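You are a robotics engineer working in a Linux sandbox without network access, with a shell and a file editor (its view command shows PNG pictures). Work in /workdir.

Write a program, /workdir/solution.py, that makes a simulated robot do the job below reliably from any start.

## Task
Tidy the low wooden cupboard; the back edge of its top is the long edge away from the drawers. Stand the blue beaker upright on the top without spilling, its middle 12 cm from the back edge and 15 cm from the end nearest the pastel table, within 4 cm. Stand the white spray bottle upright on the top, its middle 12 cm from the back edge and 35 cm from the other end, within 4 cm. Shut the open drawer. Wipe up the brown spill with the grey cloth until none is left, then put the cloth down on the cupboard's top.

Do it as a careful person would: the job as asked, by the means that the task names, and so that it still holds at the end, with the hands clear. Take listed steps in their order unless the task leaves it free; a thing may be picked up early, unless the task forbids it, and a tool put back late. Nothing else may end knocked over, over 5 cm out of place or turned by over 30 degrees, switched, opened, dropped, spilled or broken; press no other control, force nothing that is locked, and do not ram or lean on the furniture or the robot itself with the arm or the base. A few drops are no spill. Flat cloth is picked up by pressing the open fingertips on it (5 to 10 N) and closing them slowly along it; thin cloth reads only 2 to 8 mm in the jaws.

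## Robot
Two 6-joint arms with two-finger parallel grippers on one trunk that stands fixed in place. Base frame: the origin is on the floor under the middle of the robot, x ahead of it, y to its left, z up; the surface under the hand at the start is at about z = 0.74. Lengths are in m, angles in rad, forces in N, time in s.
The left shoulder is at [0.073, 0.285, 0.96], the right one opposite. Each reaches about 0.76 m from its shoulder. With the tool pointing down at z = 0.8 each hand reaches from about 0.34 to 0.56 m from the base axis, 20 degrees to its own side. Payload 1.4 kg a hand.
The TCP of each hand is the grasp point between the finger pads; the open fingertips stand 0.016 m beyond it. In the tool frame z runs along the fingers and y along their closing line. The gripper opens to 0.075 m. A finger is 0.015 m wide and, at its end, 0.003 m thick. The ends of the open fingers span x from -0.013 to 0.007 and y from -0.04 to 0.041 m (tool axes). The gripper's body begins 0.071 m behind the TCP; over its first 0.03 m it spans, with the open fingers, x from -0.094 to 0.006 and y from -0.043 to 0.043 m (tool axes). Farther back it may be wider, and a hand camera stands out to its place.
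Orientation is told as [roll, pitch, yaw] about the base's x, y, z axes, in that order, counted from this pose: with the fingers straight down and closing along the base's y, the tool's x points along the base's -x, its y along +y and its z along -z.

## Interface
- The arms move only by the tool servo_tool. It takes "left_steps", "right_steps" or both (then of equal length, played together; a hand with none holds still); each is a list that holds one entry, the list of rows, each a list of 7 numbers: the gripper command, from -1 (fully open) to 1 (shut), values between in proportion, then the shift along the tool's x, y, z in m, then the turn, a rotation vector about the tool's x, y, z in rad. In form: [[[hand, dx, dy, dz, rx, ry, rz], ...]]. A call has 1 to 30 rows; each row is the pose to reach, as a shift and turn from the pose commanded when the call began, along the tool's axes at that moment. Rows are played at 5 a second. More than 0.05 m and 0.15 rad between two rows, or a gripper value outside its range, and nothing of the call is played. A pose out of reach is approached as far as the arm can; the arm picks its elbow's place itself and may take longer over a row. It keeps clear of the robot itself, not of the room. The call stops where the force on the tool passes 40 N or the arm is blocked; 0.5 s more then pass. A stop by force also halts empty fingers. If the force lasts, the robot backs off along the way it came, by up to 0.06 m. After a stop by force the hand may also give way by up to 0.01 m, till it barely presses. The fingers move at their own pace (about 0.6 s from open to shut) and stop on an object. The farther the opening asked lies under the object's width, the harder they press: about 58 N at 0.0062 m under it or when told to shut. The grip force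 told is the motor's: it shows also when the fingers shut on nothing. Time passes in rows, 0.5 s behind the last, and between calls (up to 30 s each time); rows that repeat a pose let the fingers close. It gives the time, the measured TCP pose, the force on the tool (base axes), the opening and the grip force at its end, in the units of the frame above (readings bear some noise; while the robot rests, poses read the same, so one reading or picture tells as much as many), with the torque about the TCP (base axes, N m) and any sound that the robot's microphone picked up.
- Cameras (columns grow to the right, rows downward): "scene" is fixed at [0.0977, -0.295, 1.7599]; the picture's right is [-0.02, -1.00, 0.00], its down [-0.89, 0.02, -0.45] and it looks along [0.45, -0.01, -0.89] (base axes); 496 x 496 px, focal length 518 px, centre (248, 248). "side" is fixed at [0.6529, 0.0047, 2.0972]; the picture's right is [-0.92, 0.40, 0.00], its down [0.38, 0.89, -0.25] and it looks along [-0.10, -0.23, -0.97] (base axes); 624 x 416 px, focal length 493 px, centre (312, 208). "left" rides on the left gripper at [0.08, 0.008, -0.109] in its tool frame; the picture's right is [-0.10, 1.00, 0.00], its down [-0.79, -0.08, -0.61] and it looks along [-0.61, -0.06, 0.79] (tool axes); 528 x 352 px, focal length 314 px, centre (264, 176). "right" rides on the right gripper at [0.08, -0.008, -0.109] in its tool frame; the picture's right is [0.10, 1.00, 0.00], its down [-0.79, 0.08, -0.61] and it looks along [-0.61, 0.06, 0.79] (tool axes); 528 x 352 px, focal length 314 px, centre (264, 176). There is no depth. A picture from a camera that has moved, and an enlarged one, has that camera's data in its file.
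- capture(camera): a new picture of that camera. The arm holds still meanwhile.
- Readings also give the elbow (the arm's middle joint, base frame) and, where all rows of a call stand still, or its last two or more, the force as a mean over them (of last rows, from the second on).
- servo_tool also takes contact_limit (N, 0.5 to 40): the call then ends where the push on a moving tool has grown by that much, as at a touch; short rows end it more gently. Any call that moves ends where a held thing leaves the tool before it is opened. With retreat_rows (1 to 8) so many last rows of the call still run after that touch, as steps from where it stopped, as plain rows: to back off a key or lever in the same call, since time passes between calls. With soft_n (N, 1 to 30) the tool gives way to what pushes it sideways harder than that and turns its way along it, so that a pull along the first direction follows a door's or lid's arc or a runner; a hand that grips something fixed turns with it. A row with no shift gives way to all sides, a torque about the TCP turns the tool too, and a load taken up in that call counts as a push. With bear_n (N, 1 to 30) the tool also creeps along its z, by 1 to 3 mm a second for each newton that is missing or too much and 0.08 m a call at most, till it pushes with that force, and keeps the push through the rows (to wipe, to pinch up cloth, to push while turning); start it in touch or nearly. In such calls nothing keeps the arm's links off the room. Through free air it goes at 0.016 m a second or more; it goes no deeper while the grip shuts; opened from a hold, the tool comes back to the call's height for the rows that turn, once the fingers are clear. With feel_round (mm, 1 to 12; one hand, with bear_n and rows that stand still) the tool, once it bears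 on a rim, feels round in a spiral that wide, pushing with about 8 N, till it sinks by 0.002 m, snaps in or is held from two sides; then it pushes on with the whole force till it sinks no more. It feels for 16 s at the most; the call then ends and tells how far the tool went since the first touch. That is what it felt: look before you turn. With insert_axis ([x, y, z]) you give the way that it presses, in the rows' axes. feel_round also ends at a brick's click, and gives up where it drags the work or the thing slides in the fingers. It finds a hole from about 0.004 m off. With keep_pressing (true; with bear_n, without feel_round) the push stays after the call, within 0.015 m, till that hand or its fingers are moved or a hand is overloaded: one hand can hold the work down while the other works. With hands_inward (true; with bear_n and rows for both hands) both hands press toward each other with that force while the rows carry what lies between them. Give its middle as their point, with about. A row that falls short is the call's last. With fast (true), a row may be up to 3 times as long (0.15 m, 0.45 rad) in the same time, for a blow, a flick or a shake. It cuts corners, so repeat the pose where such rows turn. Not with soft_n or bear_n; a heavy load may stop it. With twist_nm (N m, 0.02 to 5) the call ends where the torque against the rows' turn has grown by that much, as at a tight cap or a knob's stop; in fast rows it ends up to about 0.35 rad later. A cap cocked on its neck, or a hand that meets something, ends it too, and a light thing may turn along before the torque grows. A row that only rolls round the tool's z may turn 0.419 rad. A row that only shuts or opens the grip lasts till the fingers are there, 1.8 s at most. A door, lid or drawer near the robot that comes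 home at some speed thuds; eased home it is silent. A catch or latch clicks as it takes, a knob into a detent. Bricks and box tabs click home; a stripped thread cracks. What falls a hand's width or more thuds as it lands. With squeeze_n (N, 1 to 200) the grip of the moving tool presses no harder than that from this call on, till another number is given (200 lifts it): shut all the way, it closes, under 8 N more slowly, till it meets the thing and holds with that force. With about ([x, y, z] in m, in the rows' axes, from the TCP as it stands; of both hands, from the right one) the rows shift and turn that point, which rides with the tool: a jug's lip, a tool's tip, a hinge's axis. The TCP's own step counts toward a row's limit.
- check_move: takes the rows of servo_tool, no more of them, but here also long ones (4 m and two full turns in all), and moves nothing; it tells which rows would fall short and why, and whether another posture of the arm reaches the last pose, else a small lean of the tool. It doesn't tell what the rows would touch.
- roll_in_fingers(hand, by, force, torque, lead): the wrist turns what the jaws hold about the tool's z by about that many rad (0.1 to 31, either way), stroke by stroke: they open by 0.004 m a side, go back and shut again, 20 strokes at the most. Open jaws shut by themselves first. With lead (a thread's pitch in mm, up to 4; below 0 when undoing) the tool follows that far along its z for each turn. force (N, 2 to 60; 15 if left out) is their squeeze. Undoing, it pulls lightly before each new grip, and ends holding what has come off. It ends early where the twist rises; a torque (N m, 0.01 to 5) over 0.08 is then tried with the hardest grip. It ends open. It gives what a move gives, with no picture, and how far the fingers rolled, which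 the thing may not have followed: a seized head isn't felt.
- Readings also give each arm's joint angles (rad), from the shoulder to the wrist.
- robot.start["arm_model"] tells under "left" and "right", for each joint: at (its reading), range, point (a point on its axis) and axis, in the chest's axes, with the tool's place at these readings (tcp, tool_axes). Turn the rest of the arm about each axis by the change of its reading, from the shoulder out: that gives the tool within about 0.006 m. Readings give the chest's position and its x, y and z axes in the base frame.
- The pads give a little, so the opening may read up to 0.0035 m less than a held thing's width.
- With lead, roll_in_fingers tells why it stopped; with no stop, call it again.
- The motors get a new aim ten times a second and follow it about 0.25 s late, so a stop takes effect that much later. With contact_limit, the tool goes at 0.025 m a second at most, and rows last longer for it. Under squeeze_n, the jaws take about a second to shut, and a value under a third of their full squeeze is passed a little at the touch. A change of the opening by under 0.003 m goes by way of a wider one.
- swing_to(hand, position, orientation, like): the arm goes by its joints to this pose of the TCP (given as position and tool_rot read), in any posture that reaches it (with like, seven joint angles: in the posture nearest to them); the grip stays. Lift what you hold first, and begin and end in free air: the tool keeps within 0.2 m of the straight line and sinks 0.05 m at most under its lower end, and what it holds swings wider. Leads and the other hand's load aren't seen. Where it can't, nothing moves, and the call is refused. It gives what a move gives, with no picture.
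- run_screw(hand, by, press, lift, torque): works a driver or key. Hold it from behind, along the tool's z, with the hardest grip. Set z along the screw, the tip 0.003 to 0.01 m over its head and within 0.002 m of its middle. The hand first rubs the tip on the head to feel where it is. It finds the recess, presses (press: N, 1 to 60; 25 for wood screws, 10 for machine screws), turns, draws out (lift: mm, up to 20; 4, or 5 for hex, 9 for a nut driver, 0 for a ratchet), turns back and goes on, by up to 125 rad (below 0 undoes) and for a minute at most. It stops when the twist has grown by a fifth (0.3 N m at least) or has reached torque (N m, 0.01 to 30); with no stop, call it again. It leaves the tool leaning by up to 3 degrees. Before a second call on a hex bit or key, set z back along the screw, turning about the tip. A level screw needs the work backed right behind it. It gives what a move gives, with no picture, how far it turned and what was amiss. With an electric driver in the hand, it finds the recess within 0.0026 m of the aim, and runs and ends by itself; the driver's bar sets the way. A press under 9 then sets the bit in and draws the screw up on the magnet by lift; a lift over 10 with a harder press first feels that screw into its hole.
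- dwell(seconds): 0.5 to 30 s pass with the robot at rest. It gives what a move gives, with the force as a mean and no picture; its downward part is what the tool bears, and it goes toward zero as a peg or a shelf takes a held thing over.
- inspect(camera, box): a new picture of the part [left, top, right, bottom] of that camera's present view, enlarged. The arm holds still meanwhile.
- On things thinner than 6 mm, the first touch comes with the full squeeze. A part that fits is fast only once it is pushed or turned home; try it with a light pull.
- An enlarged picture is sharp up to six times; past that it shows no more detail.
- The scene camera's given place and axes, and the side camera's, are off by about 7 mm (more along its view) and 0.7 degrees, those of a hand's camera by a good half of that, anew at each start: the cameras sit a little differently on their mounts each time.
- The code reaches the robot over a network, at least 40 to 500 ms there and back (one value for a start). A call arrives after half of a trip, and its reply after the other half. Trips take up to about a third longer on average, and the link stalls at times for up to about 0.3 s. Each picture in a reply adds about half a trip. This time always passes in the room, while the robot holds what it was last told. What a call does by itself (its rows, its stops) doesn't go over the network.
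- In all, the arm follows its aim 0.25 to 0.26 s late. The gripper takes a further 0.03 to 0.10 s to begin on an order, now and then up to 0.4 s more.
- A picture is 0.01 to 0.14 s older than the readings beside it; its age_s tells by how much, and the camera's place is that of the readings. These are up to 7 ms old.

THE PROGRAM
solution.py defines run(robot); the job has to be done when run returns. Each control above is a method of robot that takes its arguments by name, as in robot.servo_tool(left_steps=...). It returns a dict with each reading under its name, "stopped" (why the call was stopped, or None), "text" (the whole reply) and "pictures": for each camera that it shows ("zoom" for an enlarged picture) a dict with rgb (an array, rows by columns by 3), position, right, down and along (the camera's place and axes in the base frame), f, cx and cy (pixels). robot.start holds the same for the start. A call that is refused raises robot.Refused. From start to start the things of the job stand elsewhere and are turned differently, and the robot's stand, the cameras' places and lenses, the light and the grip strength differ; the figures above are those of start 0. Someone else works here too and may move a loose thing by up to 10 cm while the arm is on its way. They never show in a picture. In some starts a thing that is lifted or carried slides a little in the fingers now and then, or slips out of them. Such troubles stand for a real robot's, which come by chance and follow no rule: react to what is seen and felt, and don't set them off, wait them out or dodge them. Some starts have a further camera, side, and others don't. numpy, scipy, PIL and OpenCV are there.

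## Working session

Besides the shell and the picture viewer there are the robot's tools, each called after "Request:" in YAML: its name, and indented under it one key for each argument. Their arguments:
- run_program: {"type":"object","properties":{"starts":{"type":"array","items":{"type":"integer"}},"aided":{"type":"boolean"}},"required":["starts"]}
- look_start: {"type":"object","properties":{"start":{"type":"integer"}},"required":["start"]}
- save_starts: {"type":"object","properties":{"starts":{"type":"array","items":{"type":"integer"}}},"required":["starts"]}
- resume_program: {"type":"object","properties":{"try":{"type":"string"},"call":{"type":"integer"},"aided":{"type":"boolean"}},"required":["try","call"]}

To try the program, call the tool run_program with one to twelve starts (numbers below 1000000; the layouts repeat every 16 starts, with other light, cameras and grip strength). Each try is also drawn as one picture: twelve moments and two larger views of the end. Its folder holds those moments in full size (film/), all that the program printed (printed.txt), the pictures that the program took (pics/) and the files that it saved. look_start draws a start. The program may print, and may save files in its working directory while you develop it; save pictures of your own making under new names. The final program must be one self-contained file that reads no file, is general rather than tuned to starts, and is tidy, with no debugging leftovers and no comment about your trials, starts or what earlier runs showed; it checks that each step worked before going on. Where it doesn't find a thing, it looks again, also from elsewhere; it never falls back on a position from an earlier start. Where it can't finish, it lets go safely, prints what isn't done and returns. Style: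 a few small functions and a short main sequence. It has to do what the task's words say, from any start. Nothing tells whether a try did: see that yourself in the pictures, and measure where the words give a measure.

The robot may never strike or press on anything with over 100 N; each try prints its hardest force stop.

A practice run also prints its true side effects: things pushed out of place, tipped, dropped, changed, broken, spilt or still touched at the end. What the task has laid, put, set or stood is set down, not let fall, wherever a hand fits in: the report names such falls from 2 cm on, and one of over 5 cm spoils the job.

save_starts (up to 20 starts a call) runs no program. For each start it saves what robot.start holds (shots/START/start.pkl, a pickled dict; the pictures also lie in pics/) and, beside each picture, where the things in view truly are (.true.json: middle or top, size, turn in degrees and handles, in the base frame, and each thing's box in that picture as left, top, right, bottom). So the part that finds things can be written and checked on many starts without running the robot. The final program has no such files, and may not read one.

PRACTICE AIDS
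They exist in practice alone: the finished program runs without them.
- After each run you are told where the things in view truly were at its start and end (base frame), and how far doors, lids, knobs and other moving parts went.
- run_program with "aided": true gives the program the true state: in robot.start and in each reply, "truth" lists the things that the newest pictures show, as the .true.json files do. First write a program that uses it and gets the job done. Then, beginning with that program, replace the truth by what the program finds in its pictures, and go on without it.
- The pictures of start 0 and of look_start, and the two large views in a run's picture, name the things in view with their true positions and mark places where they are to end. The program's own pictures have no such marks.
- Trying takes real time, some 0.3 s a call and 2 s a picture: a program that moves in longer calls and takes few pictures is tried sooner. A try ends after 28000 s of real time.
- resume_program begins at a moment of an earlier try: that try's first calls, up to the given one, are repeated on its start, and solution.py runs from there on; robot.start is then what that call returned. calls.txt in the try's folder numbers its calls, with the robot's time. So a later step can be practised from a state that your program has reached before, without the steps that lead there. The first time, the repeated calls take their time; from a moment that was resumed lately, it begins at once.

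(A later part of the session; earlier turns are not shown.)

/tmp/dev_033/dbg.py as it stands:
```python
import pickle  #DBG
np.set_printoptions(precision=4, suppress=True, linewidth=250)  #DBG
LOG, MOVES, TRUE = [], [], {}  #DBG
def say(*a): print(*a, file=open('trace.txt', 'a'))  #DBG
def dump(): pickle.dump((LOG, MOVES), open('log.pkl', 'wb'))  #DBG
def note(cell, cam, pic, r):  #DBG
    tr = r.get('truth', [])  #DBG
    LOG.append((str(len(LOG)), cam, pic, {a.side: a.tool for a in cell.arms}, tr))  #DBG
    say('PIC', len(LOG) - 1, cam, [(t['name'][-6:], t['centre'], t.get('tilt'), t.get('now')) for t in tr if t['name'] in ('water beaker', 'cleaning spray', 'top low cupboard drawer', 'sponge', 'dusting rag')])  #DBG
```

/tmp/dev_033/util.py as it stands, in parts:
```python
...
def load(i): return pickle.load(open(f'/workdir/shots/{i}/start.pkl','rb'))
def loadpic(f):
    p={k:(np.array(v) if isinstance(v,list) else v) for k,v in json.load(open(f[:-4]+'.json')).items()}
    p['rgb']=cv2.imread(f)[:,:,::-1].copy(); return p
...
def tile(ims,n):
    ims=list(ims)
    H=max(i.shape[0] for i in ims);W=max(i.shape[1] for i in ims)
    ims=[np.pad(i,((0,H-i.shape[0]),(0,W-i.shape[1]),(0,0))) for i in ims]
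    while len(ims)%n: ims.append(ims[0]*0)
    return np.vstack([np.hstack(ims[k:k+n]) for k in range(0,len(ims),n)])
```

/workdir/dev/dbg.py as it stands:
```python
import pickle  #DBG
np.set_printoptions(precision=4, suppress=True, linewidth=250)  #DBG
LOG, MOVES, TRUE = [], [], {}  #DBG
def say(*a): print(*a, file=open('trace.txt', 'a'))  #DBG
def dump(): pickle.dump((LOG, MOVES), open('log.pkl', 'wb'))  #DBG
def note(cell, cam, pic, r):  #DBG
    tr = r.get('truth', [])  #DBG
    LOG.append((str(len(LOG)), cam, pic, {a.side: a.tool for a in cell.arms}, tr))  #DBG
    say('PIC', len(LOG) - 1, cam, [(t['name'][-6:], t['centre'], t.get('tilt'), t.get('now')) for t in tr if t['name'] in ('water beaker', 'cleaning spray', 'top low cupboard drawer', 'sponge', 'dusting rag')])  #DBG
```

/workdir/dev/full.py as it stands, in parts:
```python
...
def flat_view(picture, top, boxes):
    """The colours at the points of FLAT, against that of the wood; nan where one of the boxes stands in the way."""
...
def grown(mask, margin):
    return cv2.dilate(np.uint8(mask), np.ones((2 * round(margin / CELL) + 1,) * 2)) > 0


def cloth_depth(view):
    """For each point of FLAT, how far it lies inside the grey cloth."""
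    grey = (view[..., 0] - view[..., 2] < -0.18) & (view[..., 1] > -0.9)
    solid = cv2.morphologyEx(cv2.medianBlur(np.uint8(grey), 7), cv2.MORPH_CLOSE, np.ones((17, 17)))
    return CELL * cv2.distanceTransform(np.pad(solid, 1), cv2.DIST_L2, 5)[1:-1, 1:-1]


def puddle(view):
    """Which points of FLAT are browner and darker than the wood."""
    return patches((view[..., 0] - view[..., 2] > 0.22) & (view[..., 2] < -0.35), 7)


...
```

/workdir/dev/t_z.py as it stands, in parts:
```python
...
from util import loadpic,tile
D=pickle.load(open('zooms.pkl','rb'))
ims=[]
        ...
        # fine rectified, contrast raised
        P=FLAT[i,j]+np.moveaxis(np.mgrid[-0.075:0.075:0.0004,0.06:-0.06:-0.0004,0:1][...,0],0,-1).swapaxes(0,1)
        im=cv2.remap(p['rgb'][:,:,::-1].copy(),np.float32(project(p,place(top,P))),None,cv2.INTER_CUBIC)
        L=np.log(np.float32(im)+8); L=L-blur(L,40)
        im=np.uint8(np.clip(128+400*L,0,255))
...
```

View /workdir/dev/v.png

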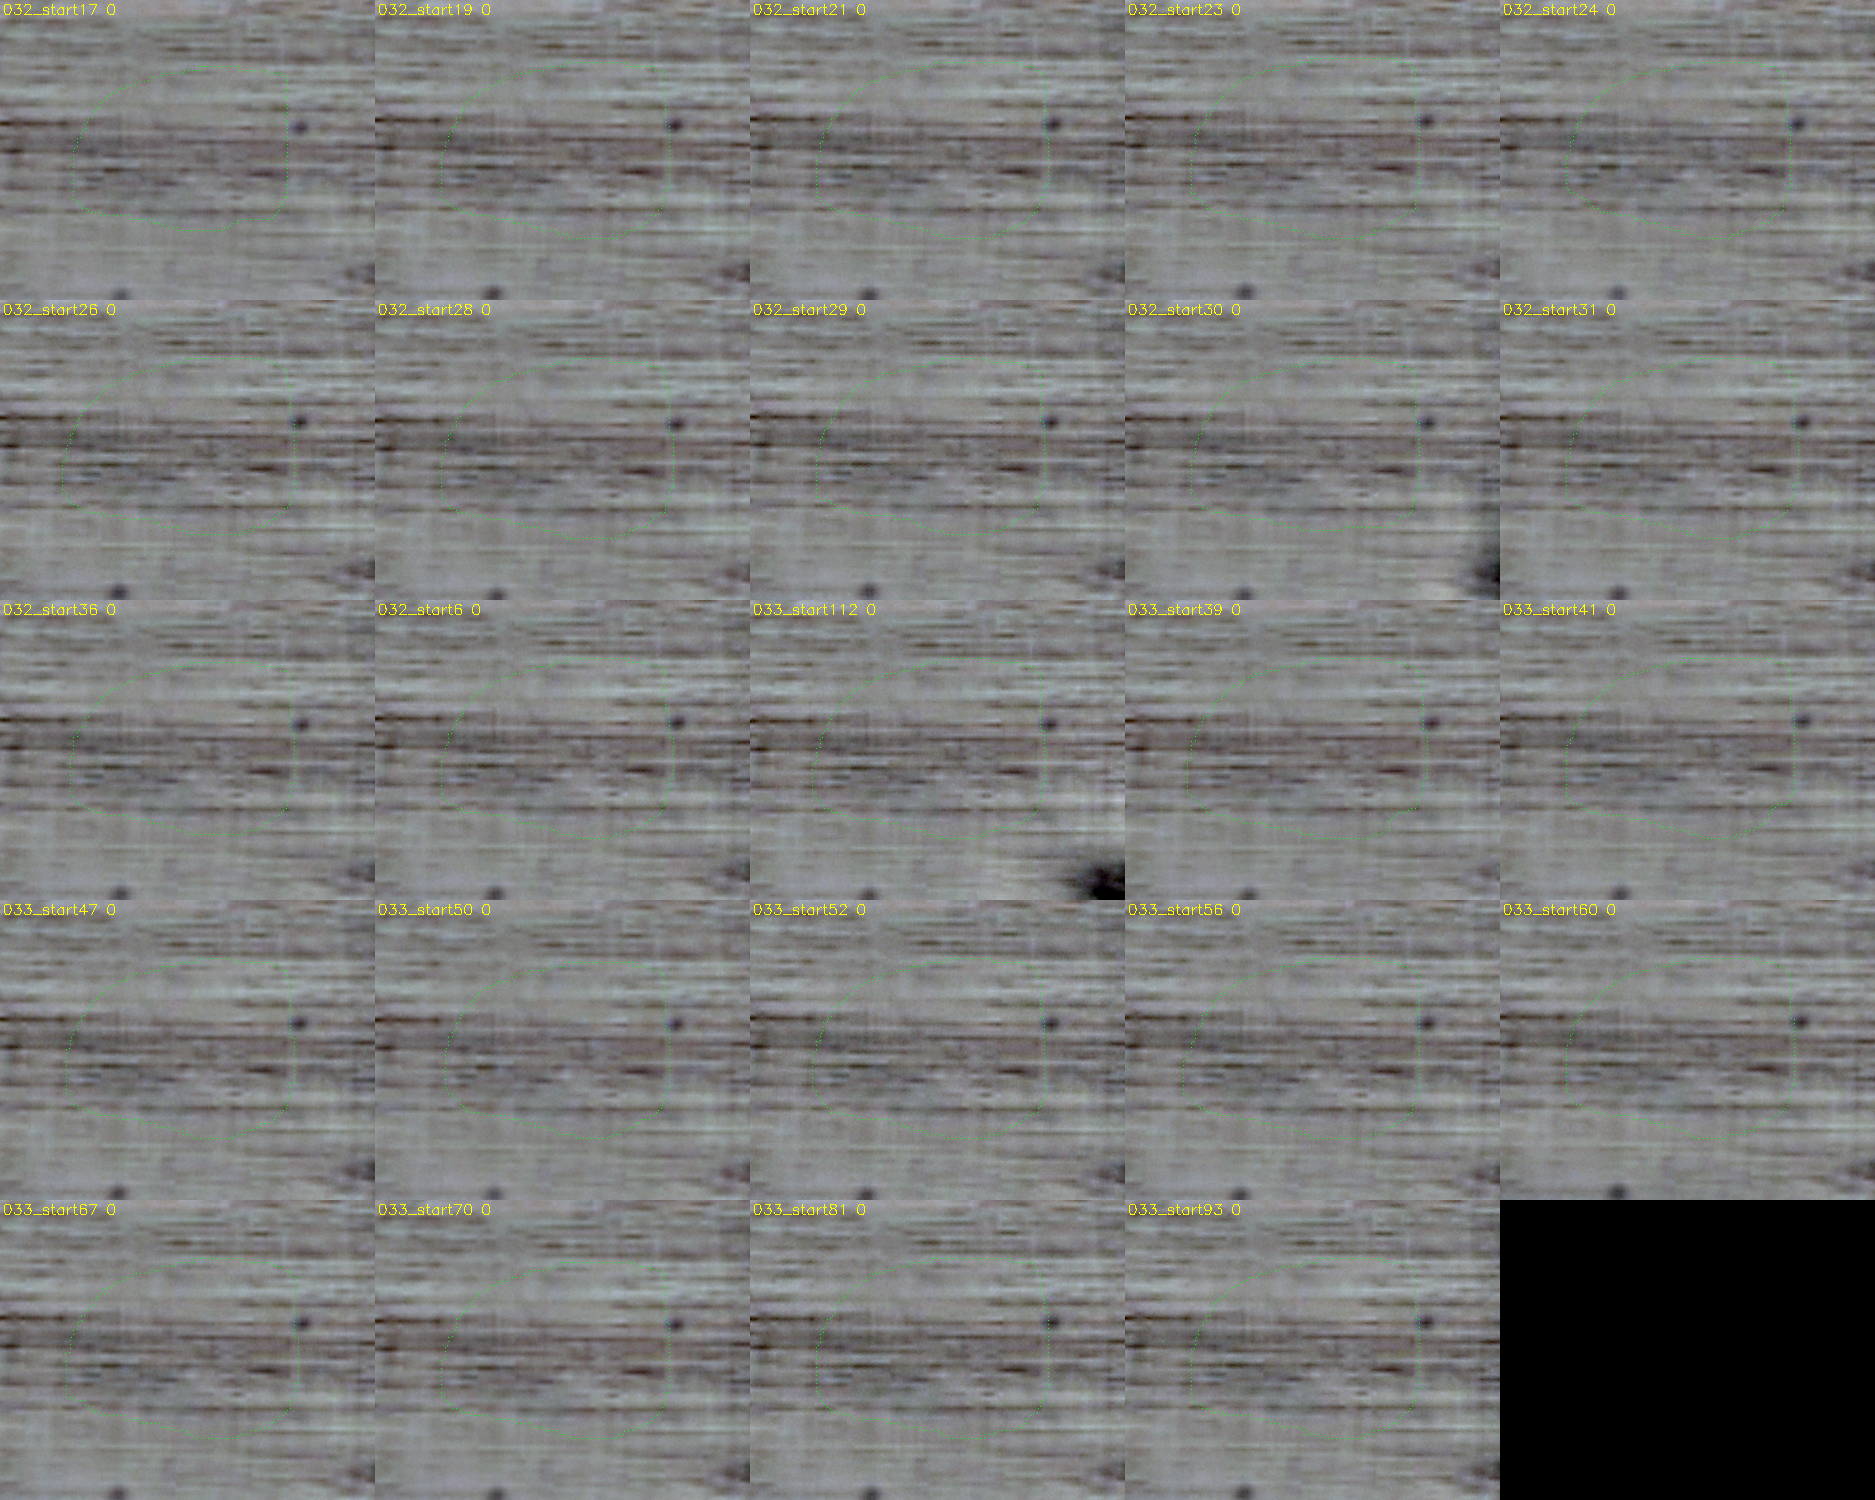

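```bash
cd /workdir/dev; export OMP_NUM_THREADS=1; sed -e 's/-0.075:0.075:0.0004,0.06:-0.06:-0.0004/-0.14:0.14:0.0007,0.11:-0.10:-0.0007/' -e 's/blur(L,40)/blur(L,25)/' t_z.py > t_z2.py; python t_z2.py 032 033; for r in 032_start21 032_start30; do sed -n '/plan wipe/,/zoom/p' ../runs/$r/trace.txt | cut -c1-175 | awk 'NR<3 || NR>13' | sed 's/gap [0-9.]* //'; done
```

```text
plan wipe left -1.2817 [0.0012 1.5048 0.0015 0.352  0.0135 0.3534]
plan wipe right 0.014 [ 0.0064  3.4359  0.0054  0.3285 -0.2032  0.    ]
    r 1 t 285.6 [0.5945, -0.4278, 0.7542] err [7. 3. 1.] F [4.4, -2.1, 2.5] q [-0.24  1.18  0.9   0.71  0.01 -0.01] lag [ 10. -12.  -5. -22.  16.  10.]   ['stops so
    r 14 t 289.1 [0.4017, -0.3252, 0.7904] err [ -2.   2. -11.] F [5.5, -1.1, -2.6] q [-0.12  0.64  1.76  0.75  0.    0.35] lag [  9.  19.  -4. -13.   9.   2.]   ['
    r 4 t 290.6 [0.4024, -0.3255, 0.7735] err [-1.  2. -2.] F [1.2, -0.3, 0.4] q [-0.12  0.66  1.8   0.67  0.    0.35] lag [  9. -15.   6.  -9.   9.   2.]   ['stops
    r 2 t 291.7 [0.4023, -0.3254, 0.7648] err [-1.  2.  5.] F [-0.8, -0.6, 6.4] q [-0.12  0.69  1.8   0.65  0.    0.35] lag [  9. -28.   1.  13.   9.   2.]   ['stop
    r 1 t 292.6 [0.4023, -0.3253, 0.7632] err [-1.  2. 11.] F [-3.0, -0.1, 8.8] q [-0.12  0.69  1.8   0.64  0.    0.35] lag [  9. -42.  -3.  32.   9.   3.]   ['stops
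    r 8 t 294.9 [0.3022, -0.3258, 0.7615] err [26.  2. -2.] F [5.9, 0.2, 8.5] q [-0.17  0.36  2.39  0.3   0.02  0.3 ] lag [  20.  -23.  -36. -105.   37.   21.]   ['
    r 2 t 296.0 [0.2908, -0.3479, 0.7622] err [14.  7. -1.] F [1.4, 5.1, 11.0] q [-0.27  0.37  2.37  0.35  0.04  0.2 ] lag [ 24. -28. -18. -42.  82.  28.]   ['stops
    r 8 t 298.3 [0.3927, -0.3526, 0.7636] err [-11.   1.   0.] F [-6.9, 1.0, 8.3] q [-0.19  0.7   1.79  0.68  0.    0.28] lag [  1. -33.   9.  96.   9.  -4.]   ['st
    r 2 t 299.4 [0.3986, -0.3722, 0.7634] err [-5.  8.  0.] F [-5.2, 3.7, 8.5] q [-0.24  0.73  1.74  0.69  0.01  0.22] lag [ 24. -31.  -3.  72.  48.  20.]   ['stops
    r 8 t 301.6 [0.2997, -0.3824, 0.7619] err [23. -1. -1.] F [6.2, 0.6, 6.6] q [-0.36  0.4   2.32  0.35  0.02  0.11] lag [ 19. -24. -39. -81.  45.  23.]   ['stops 
    r 2 t 302.7 [0.2903, -0.4004, 0.7625] err [13.  7. -1.] F [0.8, 6.0, 11.1] q [-0.44  0.43  2.27  0.41  0.04  0.03] lag [ 31. -22. -25. -10.  80.  34.]   ['stops
    r 8 t 305.0 [0.3877, -0.4032, 0.7638] err [-16.   3.   1.] F [-7.1, 0.8, 9.0] q [-0.32  0.74  1.72  0.74 -0.01  0.14] lag [  3. -34.  16. 111.  -7.  -6.]   ['st
    r 2 t 306.1 [0.3971, -0.4234, 0.7638] err [-7. 10.  1.] F [-2.6, 3.3, 9.9] q [-0.37  0.78  1.65  0.75  0.01  0.1 ] lag [ 23. -29.  -1.  95.  41.  16.]   ['stops
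    r 8 t 308.4 [0.2994, -0.4364, 0.762] err [22. -2. -1.] F [6.4, -0.2, 7.5] q [-0.53  0.46  2.22  0.38  0.03 -0.06] lag [ 22. -33. -25. -88.  57.  15.]   ['stops 
    r 1 t 309.3 [0.2992, -0.436, 0.762] err [22. -2. -1.] F [6.0, -2.0, 8.1] q [-0.53  0.45  2.22  0.38  0.03 -0.06] lag [ 23. -35. -26. -93.  53.  15.]   ['stops s
    r 6 t 311.3 [0.289, -0.3362, 0.7617] err [13. -8. -1.] F [1.6, -5.6, 10.9] q [-0.18  0.36  2.39  0.35 -0.04  0.27] lag [  4. -20. -28. -34. -55. -13.]   ['stops
    r 3 t 312.7 [0.2938, -0.3346, 0.763] err [-8. -7. -0.] F [-1.3, -2.9, 9.9] q [-0.17  0.41  2.3   0.44 -0.04  0.29] lag [ -2. -28.  10.  66. -46. -14.]   ['stops
    r 6 t 314.6 [0.3042, -0.4193, 0.7632] err [ 2. 15. -0.] F [-0.8, 6.4, 9.3] q [-0.48  0.51  2.14  0.5   0.05 -0.01] lag [ 28. -36.  13.  48.  86.  27.]   ['stops
    r 2 t 315.8 [0.3109, -0.4199, 0.7639] err [-17.  14.   1.] F [-6.3, 2.0, 10.4] q [-0.46  0.58  2.04  0.6   0.03  0.01] lag [  7. -26.  19. 127.  35.   8.]   ['s
    r 6 t 317.6 [0.3331, -0.3335, 0.7622] err [ 6. -6. -1.] F [1.3, -4.5, 6.9] q [-0.16  0.49  2.17  0.45 -0.02  0.3 ] lag [ -6. -27. -15.   1. -40. -18.]   ['stops
    r 2 t 318.7 [0.3417, -0.3308, 0.7628] err [-11.  -3.  -0.] F [-8.3, -0.7, 8.4] q [-0.15  0.55  2.08  0.54 -0.02  0.32] lag [ -2. -33.  17.  81. -20. -12.]   ['s
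    r 6 t 320.8 [0.356, -0.421, 0.7626] err [ 3. 13. -1.] F [-4.1, 5.4, 10.7] q [-0.42  0.64  1.91  0.59  0.05  0.05] lag [ 24. -34.   6.  43.  84.  25.]   ['stops 
    r 2 t 321.9 [0.3612, -0.4205, 0.764] err [-17.  13.   1.] F [-7.8, 3.9, 9.9] q [-0.41  0.7   1.8   0.71  0.04  0.06] lag [  3. -32.  20. 125.  49.   1.]   ['sto
    r 6 t 323.8 [0.3836, -0.3361, 0.7622] err [ 6. -9. -1.] F [2.7, -5.9, 7.8] q [-0.14  0.62  1.92  0.56 -0.02  0.32] lag [-12. -29. -19.   4. -44. -18.]   ['stops
    r 2 t 324.9 [0.3944, -0.3318, 0.7631] err [-9. -5. -0.] F [-1.3, -2.8, 8.6] q [-0.13  0.69  1.81  0.67 -0.02  0.34] lag [ -3. -31.   5.  85. -26. -11.]   ['stop
    r 6 t 326.9 [0.407, -0.4235, 0.7628] err [ 3. 10. -0.] F [-5.9, 4.8, 8.6] q [-0.37  0.77  1.66  0.7   0.04  0.1 ] lag [ 24. -41.   8.  29.  74.  22.]   ['stops 
    r 12 t 330.0 [0.5842, -0.427, 0.7989] err [-3.  3. -4.] F [6.4, -2.3, 0.4] q [-0.24  1.11  0.85  0.86  0.01 -0.  ] lag [  6. -22.  31. -13.  11.  19.]   ['stops
    r 4 t 331.6 [0.5883, -0.4291, 0.7671] err [1. 1. 2.] F [5.8, -1.3, 1.6] q [-0.24  1.15  0.89  0.76  0.01 -0.  ] lag [  6. -19.   4.  -2.  11.  17.]   ['stops so
    r 1 t 332.5 [0.5884, -0.4274, 0.766] err [ 0.  2. -1.] F [-5.5, 0.9, 1.5] q [-0.24  1.16  0.89  0.76  0.01 -0.  ] lag [  7. -11.  -1.   1.   4.  13.]   ['stops 
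    r 1 t 333.7 [0.5868, -0.4269, 0.7623] err [-2.  2. -5.] F [1.9, -0.5, 1.1] q [-0.24  1.15  0.92  0.74  0.01 -0.  ] lag [  7. -16.  23. -20.   6.  11.]   ['stops
    r 4 t 335.2 [0.5815, -0.4255, 0.8119] err [ -5.   1. -20.] F [-4.9, 2.0, -2.6] q [-0.24  1.11  0.8   0.93  0.01 -0.  ] lag [  4.  15.  21. -17.   6.  11.]   ['s
    r 30 t 342.0 [0.0504, -0.5779, 1.07] err [ 96. -47. -77.] F [1.4, 1.6, -3.1] q [-1.68 -0.51  2.02  0.81  0.17 -0.14] lag [-21.  23.  -2.   3.  40.  -9.]   ['sto
    r 6 t 343.9 [-0.0483, -0.5321, 1.1413] err [-3. -1. -6.] F [1.7, -0.3, -2.4] q [-2.04 -0.73  2.    0.76  0.05 -0.01] lag [-37.  24.  -5.  14.  47.  -7.]   ['sto
PIC 26 zoom [('beaker', [-0.003, -0.618, 0.805], 0, None), (' spray', [0.398, -0.619, 0.875], 0, None), ('drawer', [0.3, -0.425, 0.355], None, -0.0), ('ng rag', [0.558, -0.433
plan wipe left -1.2817 [ 0.     -0.0858 -0.0004  0.3494 -0.0077  0.3515]
plan wipe right 0.0145 [ 0.0053 -4.     -0.0103  0.3109 -0.0215  0.0083]
    r 14 t 257.6 [0.3912, -0.3206, 0.7992] err [-5. -6. -7.] F [5.6, -1.0, -2.3] q [-0.08  0.59  1.81  0.75 -0.02  0.16] lag [ -8.  15.   9.  -9. -18. -26.]   
    r 1 t 258.4 [0.3933, -0.3207, 0.7924] err [-3. -6.  2.] F [-0.3, -0.4, 3.4] q [-0.08  0.6   1.83  0.7  -0.02  0.17] lag [ -8. -14.  14.  -5. -18. -24.]   
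    r 1 t 259.1 [0.3923, -0.3157, 0.788] err [-4. -1. -3.] F [-3.2, 0.3, 1.8] q [-0.07  0.61  1.83  0.7  -0.01  0.18] lag [ -8.  -9.  24. -11. -18. -24.]   
    r 2 t 260.1 [0.395, -0.3158, 0.7751] err [-1. -1. -0.] F [-0.9, -0.9, 2.3] q [-0.07  0.65  1.83  0.66 -0.01  0.18] lag [ -8.  -9.  11.  -1. -18. -24.]   
    r 2 t 261.1 [0.3961, -0.316, 0.767] err [ 0. -2.  7.] F [-0.7, 0.0, 6.3] q [-0.07  0.66  1.84  0.63 -0.01  0.18] lag [-10. -29.   7.  16. -18. -24.]   
    r 1 t 261.9 [0.3962, -0.3162, 0.765] err [ 0. -2. 13.] F [-2.4, 0.5, 9.8] q [-0.07  0.67  1.84  0.63 -0.01  0.18] lag [-10. -43.   2.  35. -18. -24.]   
    r 8 t 264.1 [0.2877, -0.3165, 0.7647] err [17. -3. -0.] F [4.7, 0.8, 6.8] q [-0.1   0.33  2.41  0.34 -0.    0.16] lag [ -9. -21. -28. -68. -10. -22.]   
    r 2 t 265.1 [0.2771, -0.3389, 0.7647] err [ 7.  0. -0.] F [-0.6, 4.1, 9.2] q [-0.19  0.34  2.41  0.36  0.    0.06] lag [  0. -24.  -6. -22.  22. -10.]   
    r 8 t 267.3 [0.3876, -0.3409, 0.7652] err [-8. -1.  0.] F [-8.1, -1.2, 8.2] q [-0.14  0.68  1.83  0.66 -0.01  0.12] lag [-11. -27.  18.  88. -20. -26.]   
    r 2 t 268.3 [0.3906, -0.362, 0.765] err [-5.  4.  0.] F [-5.7, 4.1, 9.2] q [-0.19  0.68  1.81  0.65 -0.    0.06] lag [  8. -32.  17.  50.  16.  -6.]   
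    r 8 t 270.5 [0.2847, -0.37, 0.7646] err [15. -5. -0.] F [6.4, 1.1, 6.1] q [-0.3   0.36  2.37  0.36  0.01 -0.04] lag [-10. -22. -25. -61.   2. -24.]   
    r 2 t 271.5 [0.2733, -0.3921, 0.7646] err [ 3. -1. -0.] F [0.6, 2.7, 10.2] q [-0.39  0.38  2.35  0.4   0.01 -0.13] lag [ -4. -25.  -4.  -3.  21. -17.]   
    r 8 t 273.7 [0.3892, -0.3933, 0.7653] err [-6. -2.  0.] F [-7.1, 0.9, 7.6] q [-0.27  0.7   1.78  0.67 -0.01 -0.02] lag [-14. -29.  18.  77. -30. -31.]   
    r 2 t 274.7 [0.393, -0.4153, 0.7651] err [-2.  2.  0.] F [-6.4, 4.9, 7.8] q [-0.32  0.73  1.73  0.69 -0.   -0.07] lag [  6. -30.   8.  52.   9.  -5.]   
    r 8 t 276.9 [0.2826, -0.4223, 0.7651] err [13. -6.  0.] F [5.0, -0.4, 6.4] q [-0.47  0.41  2.28  0.4   0.01 -0.21] lag [ -5. -20. -31. -50.   4. -17.]   
    r 1 t 277.7 [0.2811, -0.4214, 0.7649] err [11. -5. -0.] F [2.5, 0.0, 7.1] q [-0.47  0.41  2.29  0.4   0.01 -0.21] lag [-10. -22. -27. -53.  -7. -20.]   
    r 6 t 279.5 [0.2743, -0.3217, 0.7647] err [ 4. -8. -0.] F [1.2, -3.5, 8.1] q [-0.11  0.33  2.42  0.37 -0.02  0.14] lag [-26. -17.  -9.   4. -66. -47.]   
    r 3 t 280.7 [0.2837, -0.3192, 0.7649] err [-12.  -6.  -0.] F [-3.6, -1.2, 8.0] q [-0.1   0.4   2.33  0.45 -0.02  0.15] lag [-19. -18.  21.  92. -48. -38.]   
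    r 6 t 282.5 [0.2988, -0.4156, 0.7649] err [ 4.  1. -0.] F [-1.3, 4.1, 8.2] q [-0.43  0.46  2.2   0.46  0.02 -0.18] lag [ -2. -24.   9.  31.  27. -12.]   
    r 2 t 283.5 [0.3156, -0.4156, 0.7656] err [-4.  1.  1.] F [-6.3, 1.7, 8.5] q [-0.41  0.53  2.09  0.53  0.01 -0.15] lag [-16. -20.  11.  84. -19. -24.]   
    r 6 t 285.3 [0.3275, -0.3214, 0.7646] err [ 7. -8. -0.] F [4.0, -4.3, 6.6] q [-0.09  0.46  2.2   0.45 -0.02  0.16] lag [-25. -23.  -8.   0. -63. -41.]   
    r 3 t 286.5 [0.3365, -0.318, 0.7649] err [-9. -4. -0.] F [-6.2, -1.6, 8.2] q [-0.08  0.52  2.1   0.53 -0.02  0.17] lag [-14. -27.  22.  80. -45. -32.]   
    r 6 t 288.3 [0.3487, -0.4139, 0.7649] err [ 4.  3. -0.] F [1.1, 3.9, 6.2] q [-0.37  0.59  1.98  0.56  0.02 -0.11] lag [  6. -29.   5.  31.  30.  -7.]   
    r 2 t 289.3 [0.3643, -0.4151, 0.7653] err [-6.  2.  0.] F [-7.6, 1.9, 8.1] q [-0.35  0.65  1.87  0.63  0.01 -0.1 ] lag [-13. -28.  18.  81. -10. -26.]   
    r 6 t 291.1 [0.3763, -0.3202, 0.7647] err [ 6. -6. -0.] F [-1.4, -2.5, 9.3] q [-0.08  0.6   1.96  0.56 -0.02  0.17] lag [-21. -27.  -5.   3. -63. -40.]   
    r 3 t 292.3 [0.3868, -0.3177, 0.7649] err [-9. -3. -0.] F [-8.1, -0.4, 8.8] q [-0.07  0.66  1.85  0.64 -0.02  0.18] lag [-13. -30.  26.  78. -37. -31.]   
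    r 6 t 294.1 [0.3989, -0.4146, 0.7651] err [4. 3. 0.] F [-5.9, 4.4, 6.7] q [-0.32  0.72  1.73  0.66  0.02 -0.06] lag [  5. -33.   7.  24.  30.  -4.]   
    r 13 t 297.3 [0.5841, -0.4097, 0.8033] err [-4.  2. -4.] F [4.9, -0.4, 0.8] q [-0.21  1.11  0.83  0.9  -0.    0.02] lag [ -7. -19.  39. -14. -11. -16.]   
    r 4 t 298.6 [0.5886, -0.4105, 0.7722] err [1. 1. 3.] F [1.5, 0.0, 1.7] q [-0.21  1.14  0.89  0.79 -0.    0.02] lag [ -5. -25.  26. -14. -12. -16.]   
    r 1 t 299.6 [0.5895, -0.4107, 0.7694] err [ 1. -0. -3.] F [0.0, -0.5, 0.8] q [-0.21  1.14  0.9   0.77 -0.    0.02] lag [ -8. -14.  28. -27. -13. -19.]   
    r 1 t 300.8 [0.5896, -0.4104, 0.7694] err [ 1.  0. -3.] F [2.1, -1.4, 1.1] q [-0.21  1.14  0.9   0.77 -0.    0.02] lag [ -6. -14.  28. -27. -14. -19.]   
    r 4 t 302.1 [0.5838, -0.4079, 0.8225] err [ -6.   3. -17.] F [2.5, -0.4, -2.2] q [-0.2   1.09  0.78  0.97 -0.    0.02] lag [ -5.   0.  52. -28. -13. -18.]   
    r 22 t 307.2 [0.2347, -0.1157, 1.1523] err [-2.  2.  5.] F [1.7, -0.6, 3.9] q [ 0.83 -0.74  1.98  0.76 -0.02 -0.  ] lag [ 29.   5. -17.   6. -24.  -2.]   
PIC 26 zoom [('beaker', [0.009, -0.611, 0.805], 0, None), (' spray', [0.403, -0.608, 0.875], 0, None), ('drawer', [0.3, -0.425, 0.355], None, -0.0), ('ng rag', [0.563, -0.422,
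```

View /workdir/dev/v.png

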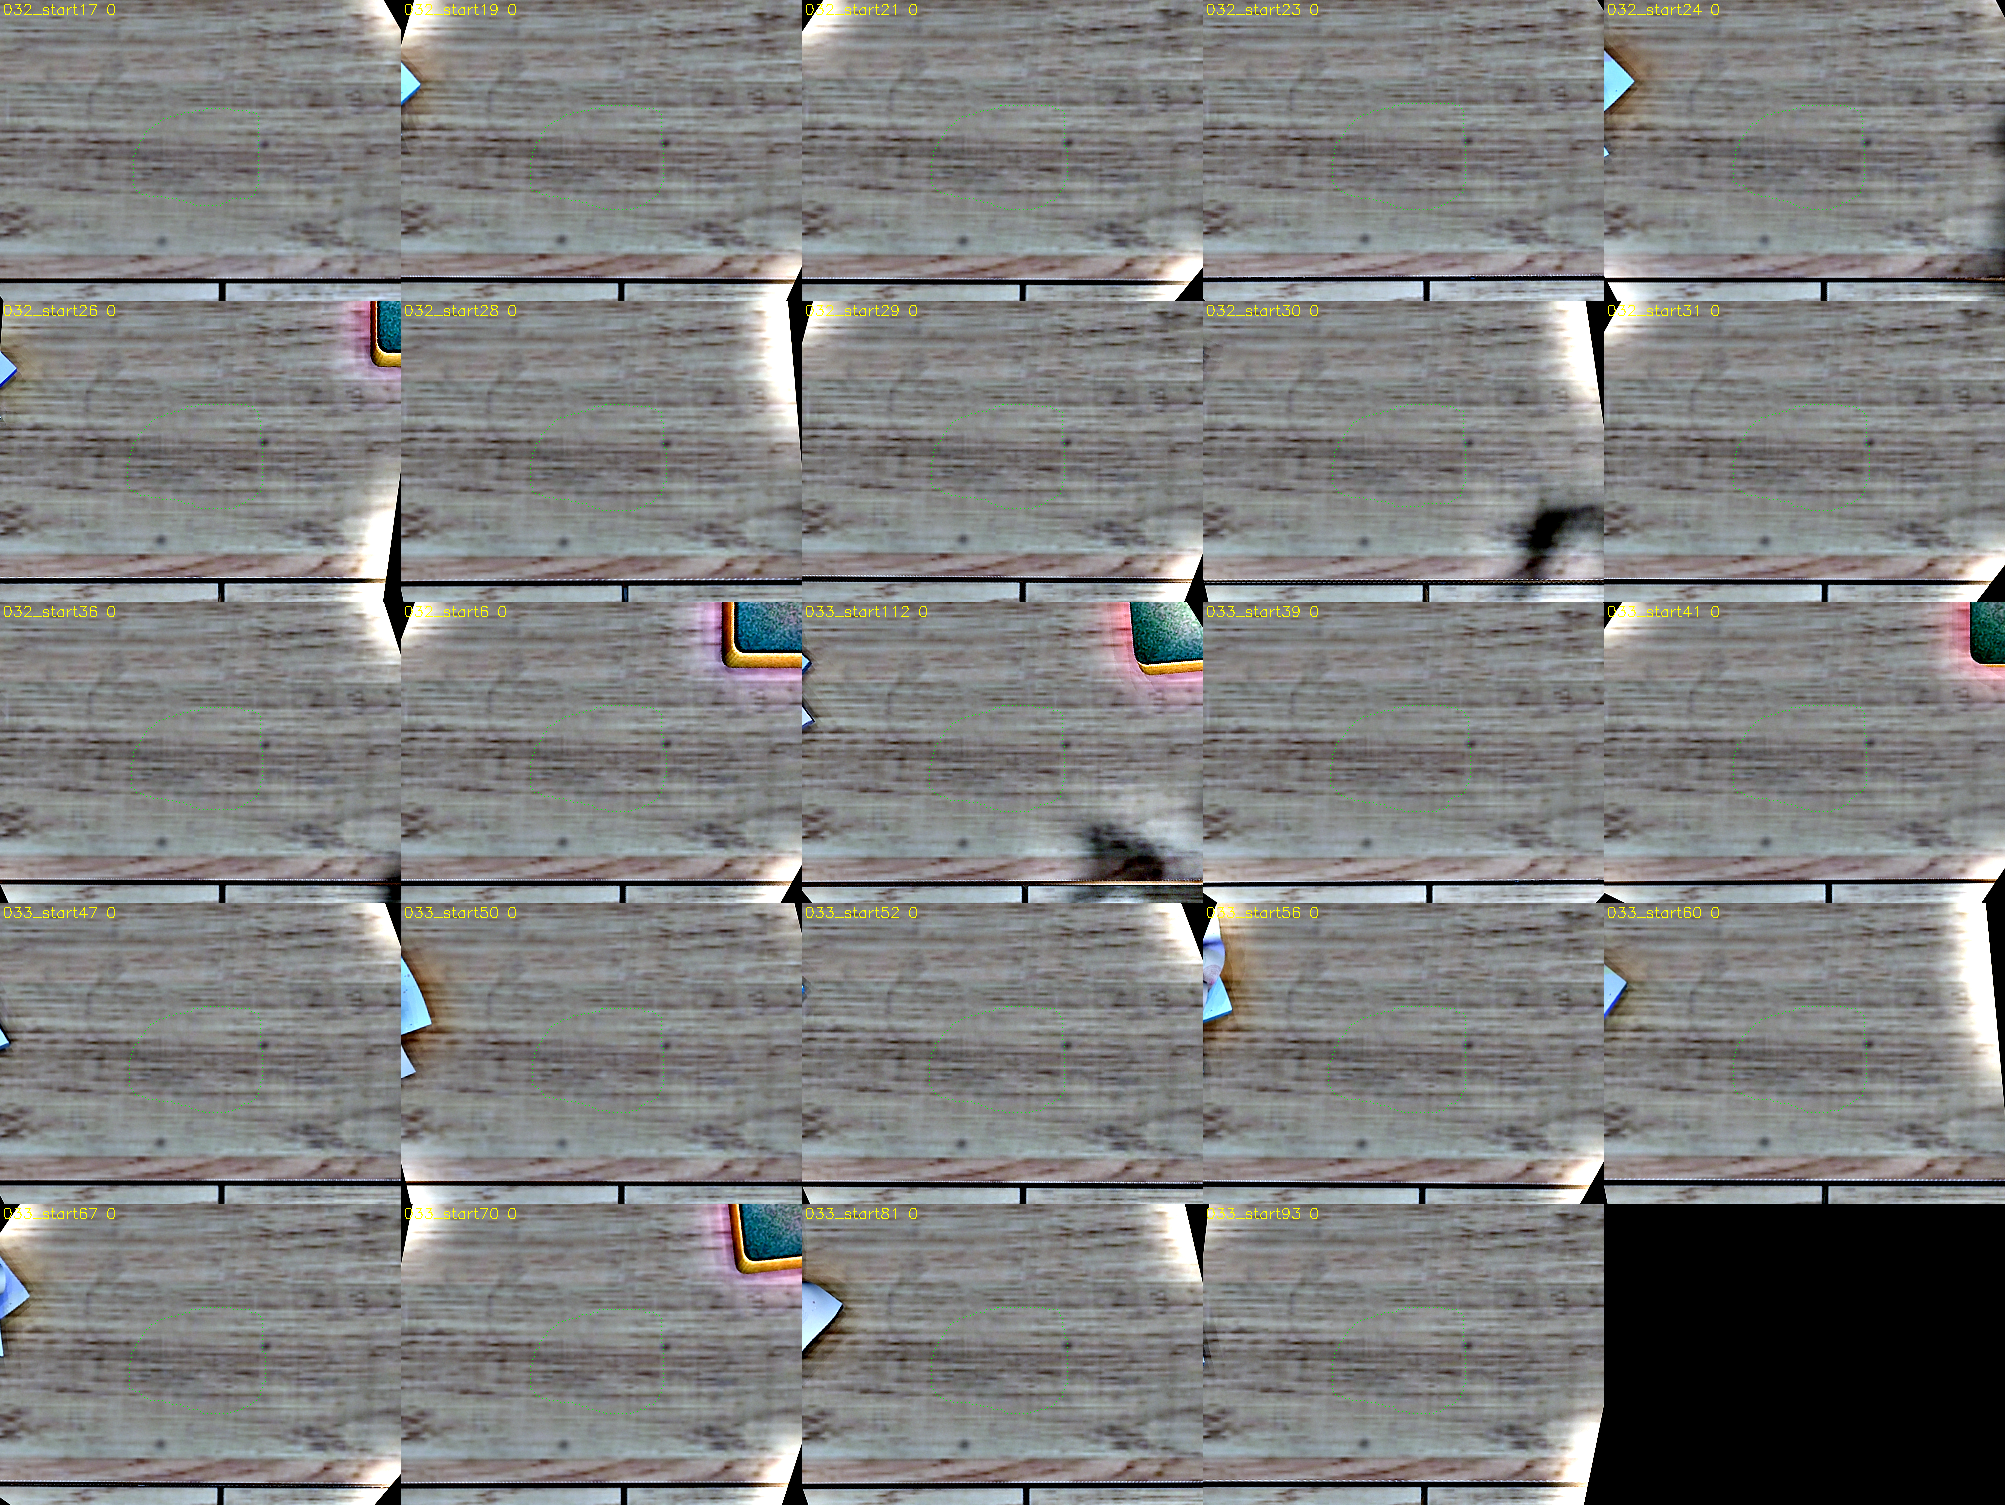

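```bash
cd /workdir/dev; export OMP_NUM_THREADS=1; cat > t_z3.py <<'E'
import sys,pickle,numpy as np
exec(open('full.py').read()); exec(open('dbg.py').read())
from util import loadpic,tile
D=pickle.load(open('zooms.pkl','rb'))
import os
if os.path.exists('views.pkl'): V=pickle.load(open('views.pkl','rb'))
else:
    V={}
    for k,(top,sp,zs) in D.items():
        for n,z in enumerate(zs):
            if k[:3] in ('035',) and n not in (0,len(zs)-1): continue
            if k[:3]=='038' and n>1: continue
            V[k+f'_{n}']=(np.float16(flat_view(loadpic(z),top,[])),sp)
    pickle.dump(V,open('views.pkl','wb'))
def above(im,w,sc=400):
    u=np.uint8(np.clip(128+sc*np.nan_to_num(im),0,255))
    return (np.float32(u)-cv2.medianBlur(u,w))/sc
def opn(a,n): return cv2.morphologyEx(np.float32(a),cv2.MORPH_OPEN,np.ones((n,n)))
for k,(v,sp) in V.items():
    v=np.float32(v); R=grown(sp,0.03)
    rb=v[...,0]-v[...,2]; gb=v[...,1]-v[...,2]
    cl=(cloth_depth(v)>0)
    f=[opn(above(rb,21),3)[R].max(),opn(above(gb,21),3)[R].max(),opn(above(rb,21),2)[R].max(),opn(above(gb,21),2)[R].max(),opn(above(rb,41),3)[R].max(),opn(above(-v[...,2],21,100),3)[R].max(),opn(above(-v[...,2],41,100),3)[R].max(),opn(rb,7)[R].max()]
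    print(k[1:].replace('start','').ljust(10),' '.join(f'{x:.3f}' for x in f),(puddle(v)&R).sum(),(cl&R).sum())
E
python t_z3.py
```

```text
31_10_0    0.018 0.010 0.027 0.023 0.023 0.100 0.120 0.011 0 0
31_11_0    0.018 0.013 0.032 0.025 0.020 0.080 0.130 0.010 0 0
31_14_0    0.018 0.013 0.043 0.030 0.023 0.090 0.130 -0.002 0 0
31_2_0     0.018 0.013 0.032 0.023 0.027 0.080 0.120 0.032 0 0
31_4_0     0.023 0.018 0.040 0.025 0.032 0.070 0.110 0.009 0 0
31_6_0     0.020 0.013 0.043 0.025 0.025 0.080 0.120 0.003 0 0
31_7_0     0.018 0.013 0.035 0.023 0.020 0.100 0.120 0.001 0 0
31_9_0     0.018 0.013 0.032 0.023 0.027 0.100 0.120 0.019 0 0
32_17_0    0.020 0.018 0.035 0.023 0.023 0.080 0.120 0.007 0 0
32_19_0    0.020 0.013 0.035 0.032 0.030 0.070 0.120 0.013 0 0
32_21_0    0.023 0.018 0.038 0.023 0.027 0.090 0.110 0.004 0 0
32_23_0    0.020 0.013 0.043 0.023 0.025 0.100 0.120 0.012 0 0
32_24_0    0.027 0.015 0.038 0.025 0.030 0.080 0.130 0.011 0 0
32_26_0    0.015 0.013 0.040 0.027 0.025 0.090 0.130 0.007 0 0
32_28_0    0.025 0.018 0.032 0.025 0.025 0.090 0.120 0.014 0 0
32_29_0    0.018 0.015 0.035 0.027 0.023 0.080 0.120 0.000 0 0
32_30_0    0.018 0.013 0.035 0.025 0.023 0.070 0.110 -0.005 0 0
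32_31_0    0.018 0.015 0.040 0.032 0.027 0.090 0.120 0.007 0 0
32_36_0    0.020 0.013 0.027 0.023 0.023 0.080 0.120 0.006 0 0
32_6_0     0.015 0.015 0.043 0.027 0.025 0.080 0.110 0.008 0 0
33_112_0   0.020 0.018 0.035 0.025 0.025 0.140 0.310 0.007 0 0
33_39_0    0.020 0.015 0.043 0.025 0.030 0.090 0.130 0.016 0 0
33_41_0    0.018 0.015 0.035 0.018 0.020 0.090 0.120 0.008 0 0
33_47_0    0.018 0.015 0.032 0.020 0.025 0.070 0.110 0.011 0 0
33_50_0    0.030 0.015 0.040 0.027 0.035 0.070 0.120 0.012 0 0
33_52_0    0.025 0.013 0.038 0.025 0.023 0.080 0.120 0.003 0 0
33_56_0    0.018 0.015 0.038 0.025 0.023 0.090 0.120 0.005 0 0
33_60_0    0.023 0.013 0.032 0.025 0.023 0.110 0.130 0.013 0 0
33_67_0    0.020 0.018 0.035 0.023 0.027 0.080 0.110 0.014 0 0
33_70_0    0.018 0.013 0.040 0.025 0.030 0.090 0.120 0.011 0 0
33_81_0    0.020 0.013 0.038 0.025 0.027 0.100 0.120 0.014 0 0
33_93_0    0.020 0.015 0.043 0.030 0.025 0.090 0.110 0.009 0 0
35_0_0     0.190 0.093 0.442 0.240 0.237 0.680 0.820 0.172 0 4741
35_0_5     0.175 0.175 0.303 0.188 0.198 0.660 0.760 0.174 0 4764
35_1_0     0.177 0.145 0.268 0.180 0.218 0.650 0.830 0.115 0 5461
35_1_1     0.020 0.015 0.038 0.025 0.020 0.070 0.110 0.006 0 0
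35_10_0    0.058 0.087 0.210 0.120 0.240 0.390 0.430 0.023 0 6367
35_10_1    0.018 0.015 0.027 0.020 0.025 0.080 0.130 0.005 0 0
35_2_0     0.130 0.150 0.215 0.165 0.195 0.750 0.760 0.083 0 5181
35_2_5     0.132 0.117 0.210 0.150 0.213 0.760 0.770 0.050 0 5188
35_47_0    0.125 0.145 0.262 0.155 0.280 0.370 0.420 0.042 0 6367
35_47_1    0.023 0.013 0.035 0.025 0.023 0.090 0.120 0.019 0 0
35_52_0    0.255 0.155 0.315 0.190 0.280 0.330 0.410 0.050 0 6299
35_52_1    0.015 0.015 0.038 0.023 0.025 0.100 0.130 0.007 0 0
36_0_0     0.070 0.080 0.135 0.097 0.230 0.490 0.570 0.005 0 6888
36_0_1     0.023 0.010 0.035 0.027 0.030 0.140 0.330 0.008 0 0
36_10_0    0.153 0.083 0.210 0.132 0.308 0.280 0.340 0.033 0 6992
36_10_1    0.023 0.018 0.032 0.025 0.020 0.080 0.120 0.018 0 0
36_2_0     0.120 0.078 0.135 0.090 0.130 0.370 0.440 -0.001 0 6362
36_2_1     0.020 0.015 0.035 0.025 0.030 0.090 0.130 0.031 0 0
36_8_0     0.175 0.095 0.243 0.142 0.255 0.620 0.680 0.016 0 5588
36_8_1     0.018 0.013 0.032 0.023 0.025 0.070 0.120 0.002 0 0
37_0_0     0.405 0.315 0.575 0.400 0.425 0.850 0.840 0.598 1098 3812
37_0_1     0.370 0.213 0.540 0.278 0.412 0.780 1.100 0.357 756 3931
37_0_2     0.325 0.198 0.505 0.268 0.385 0.770 0.970 0.303 477 3839
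37_0_3     0.405 0.235 0.488 0.305 0.405 0.720 0.980 0.290 409 3861
37_0_4     0.023 0.015 0.040 0.023 0.032 0.090 0.140 0.011 0 0
37_6_0     0.207 0.117 0.245 0.140 0.282 0.410 0.500 0.450 2171 0
37_6_1     0.185 0.085 0.188 0.090 0.207 0.480 0.520 0.229 257 0
37_6_2     0.147 0.058 0.160 0.072 0.180 0.460 0.510 0.194 0 0
37_6_3     0.032 0.015 0.040 0.025 0.045 0.090 0.120 0.052 0 0
37_6_4     0.025 0.018 0.038 0.025 0.025 0.080 0.120 0.016 0 0
38_128_0   0.023 0.015 0.045 0.023 0.030 0.100 0.100 0.028 0 0
38_130_0   0.023 0.013 0.055 0.027 0.027 0.060 0.110 0.013 0 0
38_131_0   0.020 0.018 0.035 0.027 0.020 0.070 0.100 0.012 0 0
38_132_0   0.060 0.038 0.070 0.045 0.062 0.110 0.150 0.002 0 0
38_133_0   0.095 0.055 0.100 0.060 0.090 0.490 0.530 0.068 0 0
38_133_1   0.018 0.015 0.043 0.023 0.023 0.080 0.110 0.001 0 0
38_134_0   0.023 0.013 0.038 0.030 0.027 0.080 0.120 0.011 0 0
38_135_0   0.018 0.013 0.035 0.027 0.025 0.070 0.120 0.012 0 0
38_137_0   0.027 0.018 0.038 0.030 0.025 0.080 0.110 0.009 0 0
38_138_0   0.023 0.013 0.035 0.023 0.027 0.140 0.290 0.031 0 0
38_138_1   0.025 0.015 0.032 0.023 0.038 0.120 0.280 0.024 0 0
38_139_0   0.025 0.018 0.047 0.032 0.030 0.100 0.190 0.044 0 0
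38_139_1   0.023 0.018 0.038 0.030 0.035 0.080 0.200 0.044 0 0
38_142_0   0.058 0.032 0.065 0.043 0.070 0.080 0.120 0.006 0 0
38_143_0   0.065 0.025 0.070 0.038 0.080 0.120 0.170 0.009 0 0
38_143_1   0.065 0.023 0.070 0.038 0.078 0.120 0.170 0.008 0 0
```

```bash
cd /workdir/dev; export OMP_NUM_THREADS=1; ls ../runs/038_start135/film; python - <<'E'
import cv2,glob
from util import tile
r='/workdir/runs/038_start135/'
fs=[r+'pics/'+n for n in('069_left.png','068_scene.png','081_scene.png','092_left.png')]+sorted(glob.glob(r+'film/*'))[4:8]
cv2.imwrite('v.png',tile([cv2.resize(cv2.imread(f),(480,340)) for f in fs],4))
E
```

```text
00_0s.png
01_51s.png
02_79s.png
03_115s.png
04_148s.png
05_188s.png
06_247s.png
07_276s.png
08_345s.png
09_405s.png
10_442s.png
11_444s.png
```

View /workdir/dev/v.png

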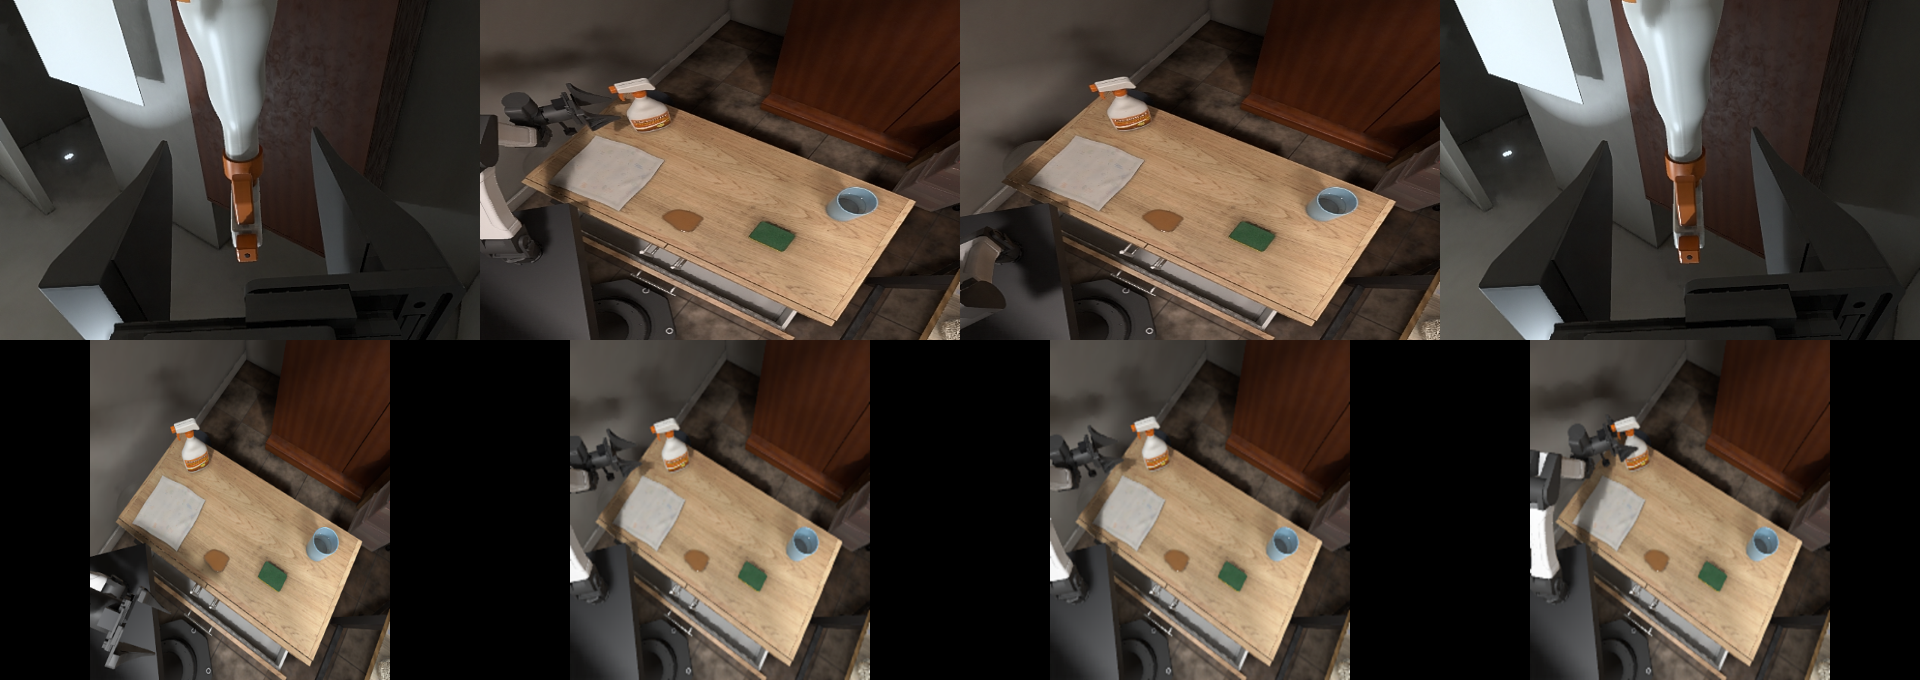

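```bash
cd /workdir; cat > solution.py <<'E'
def run(robot):
    print({k: v for k, v in robot.start.items() if k.startswith('left') or k in ('time', 'stopped')})
E
```

```text
(no output)
```

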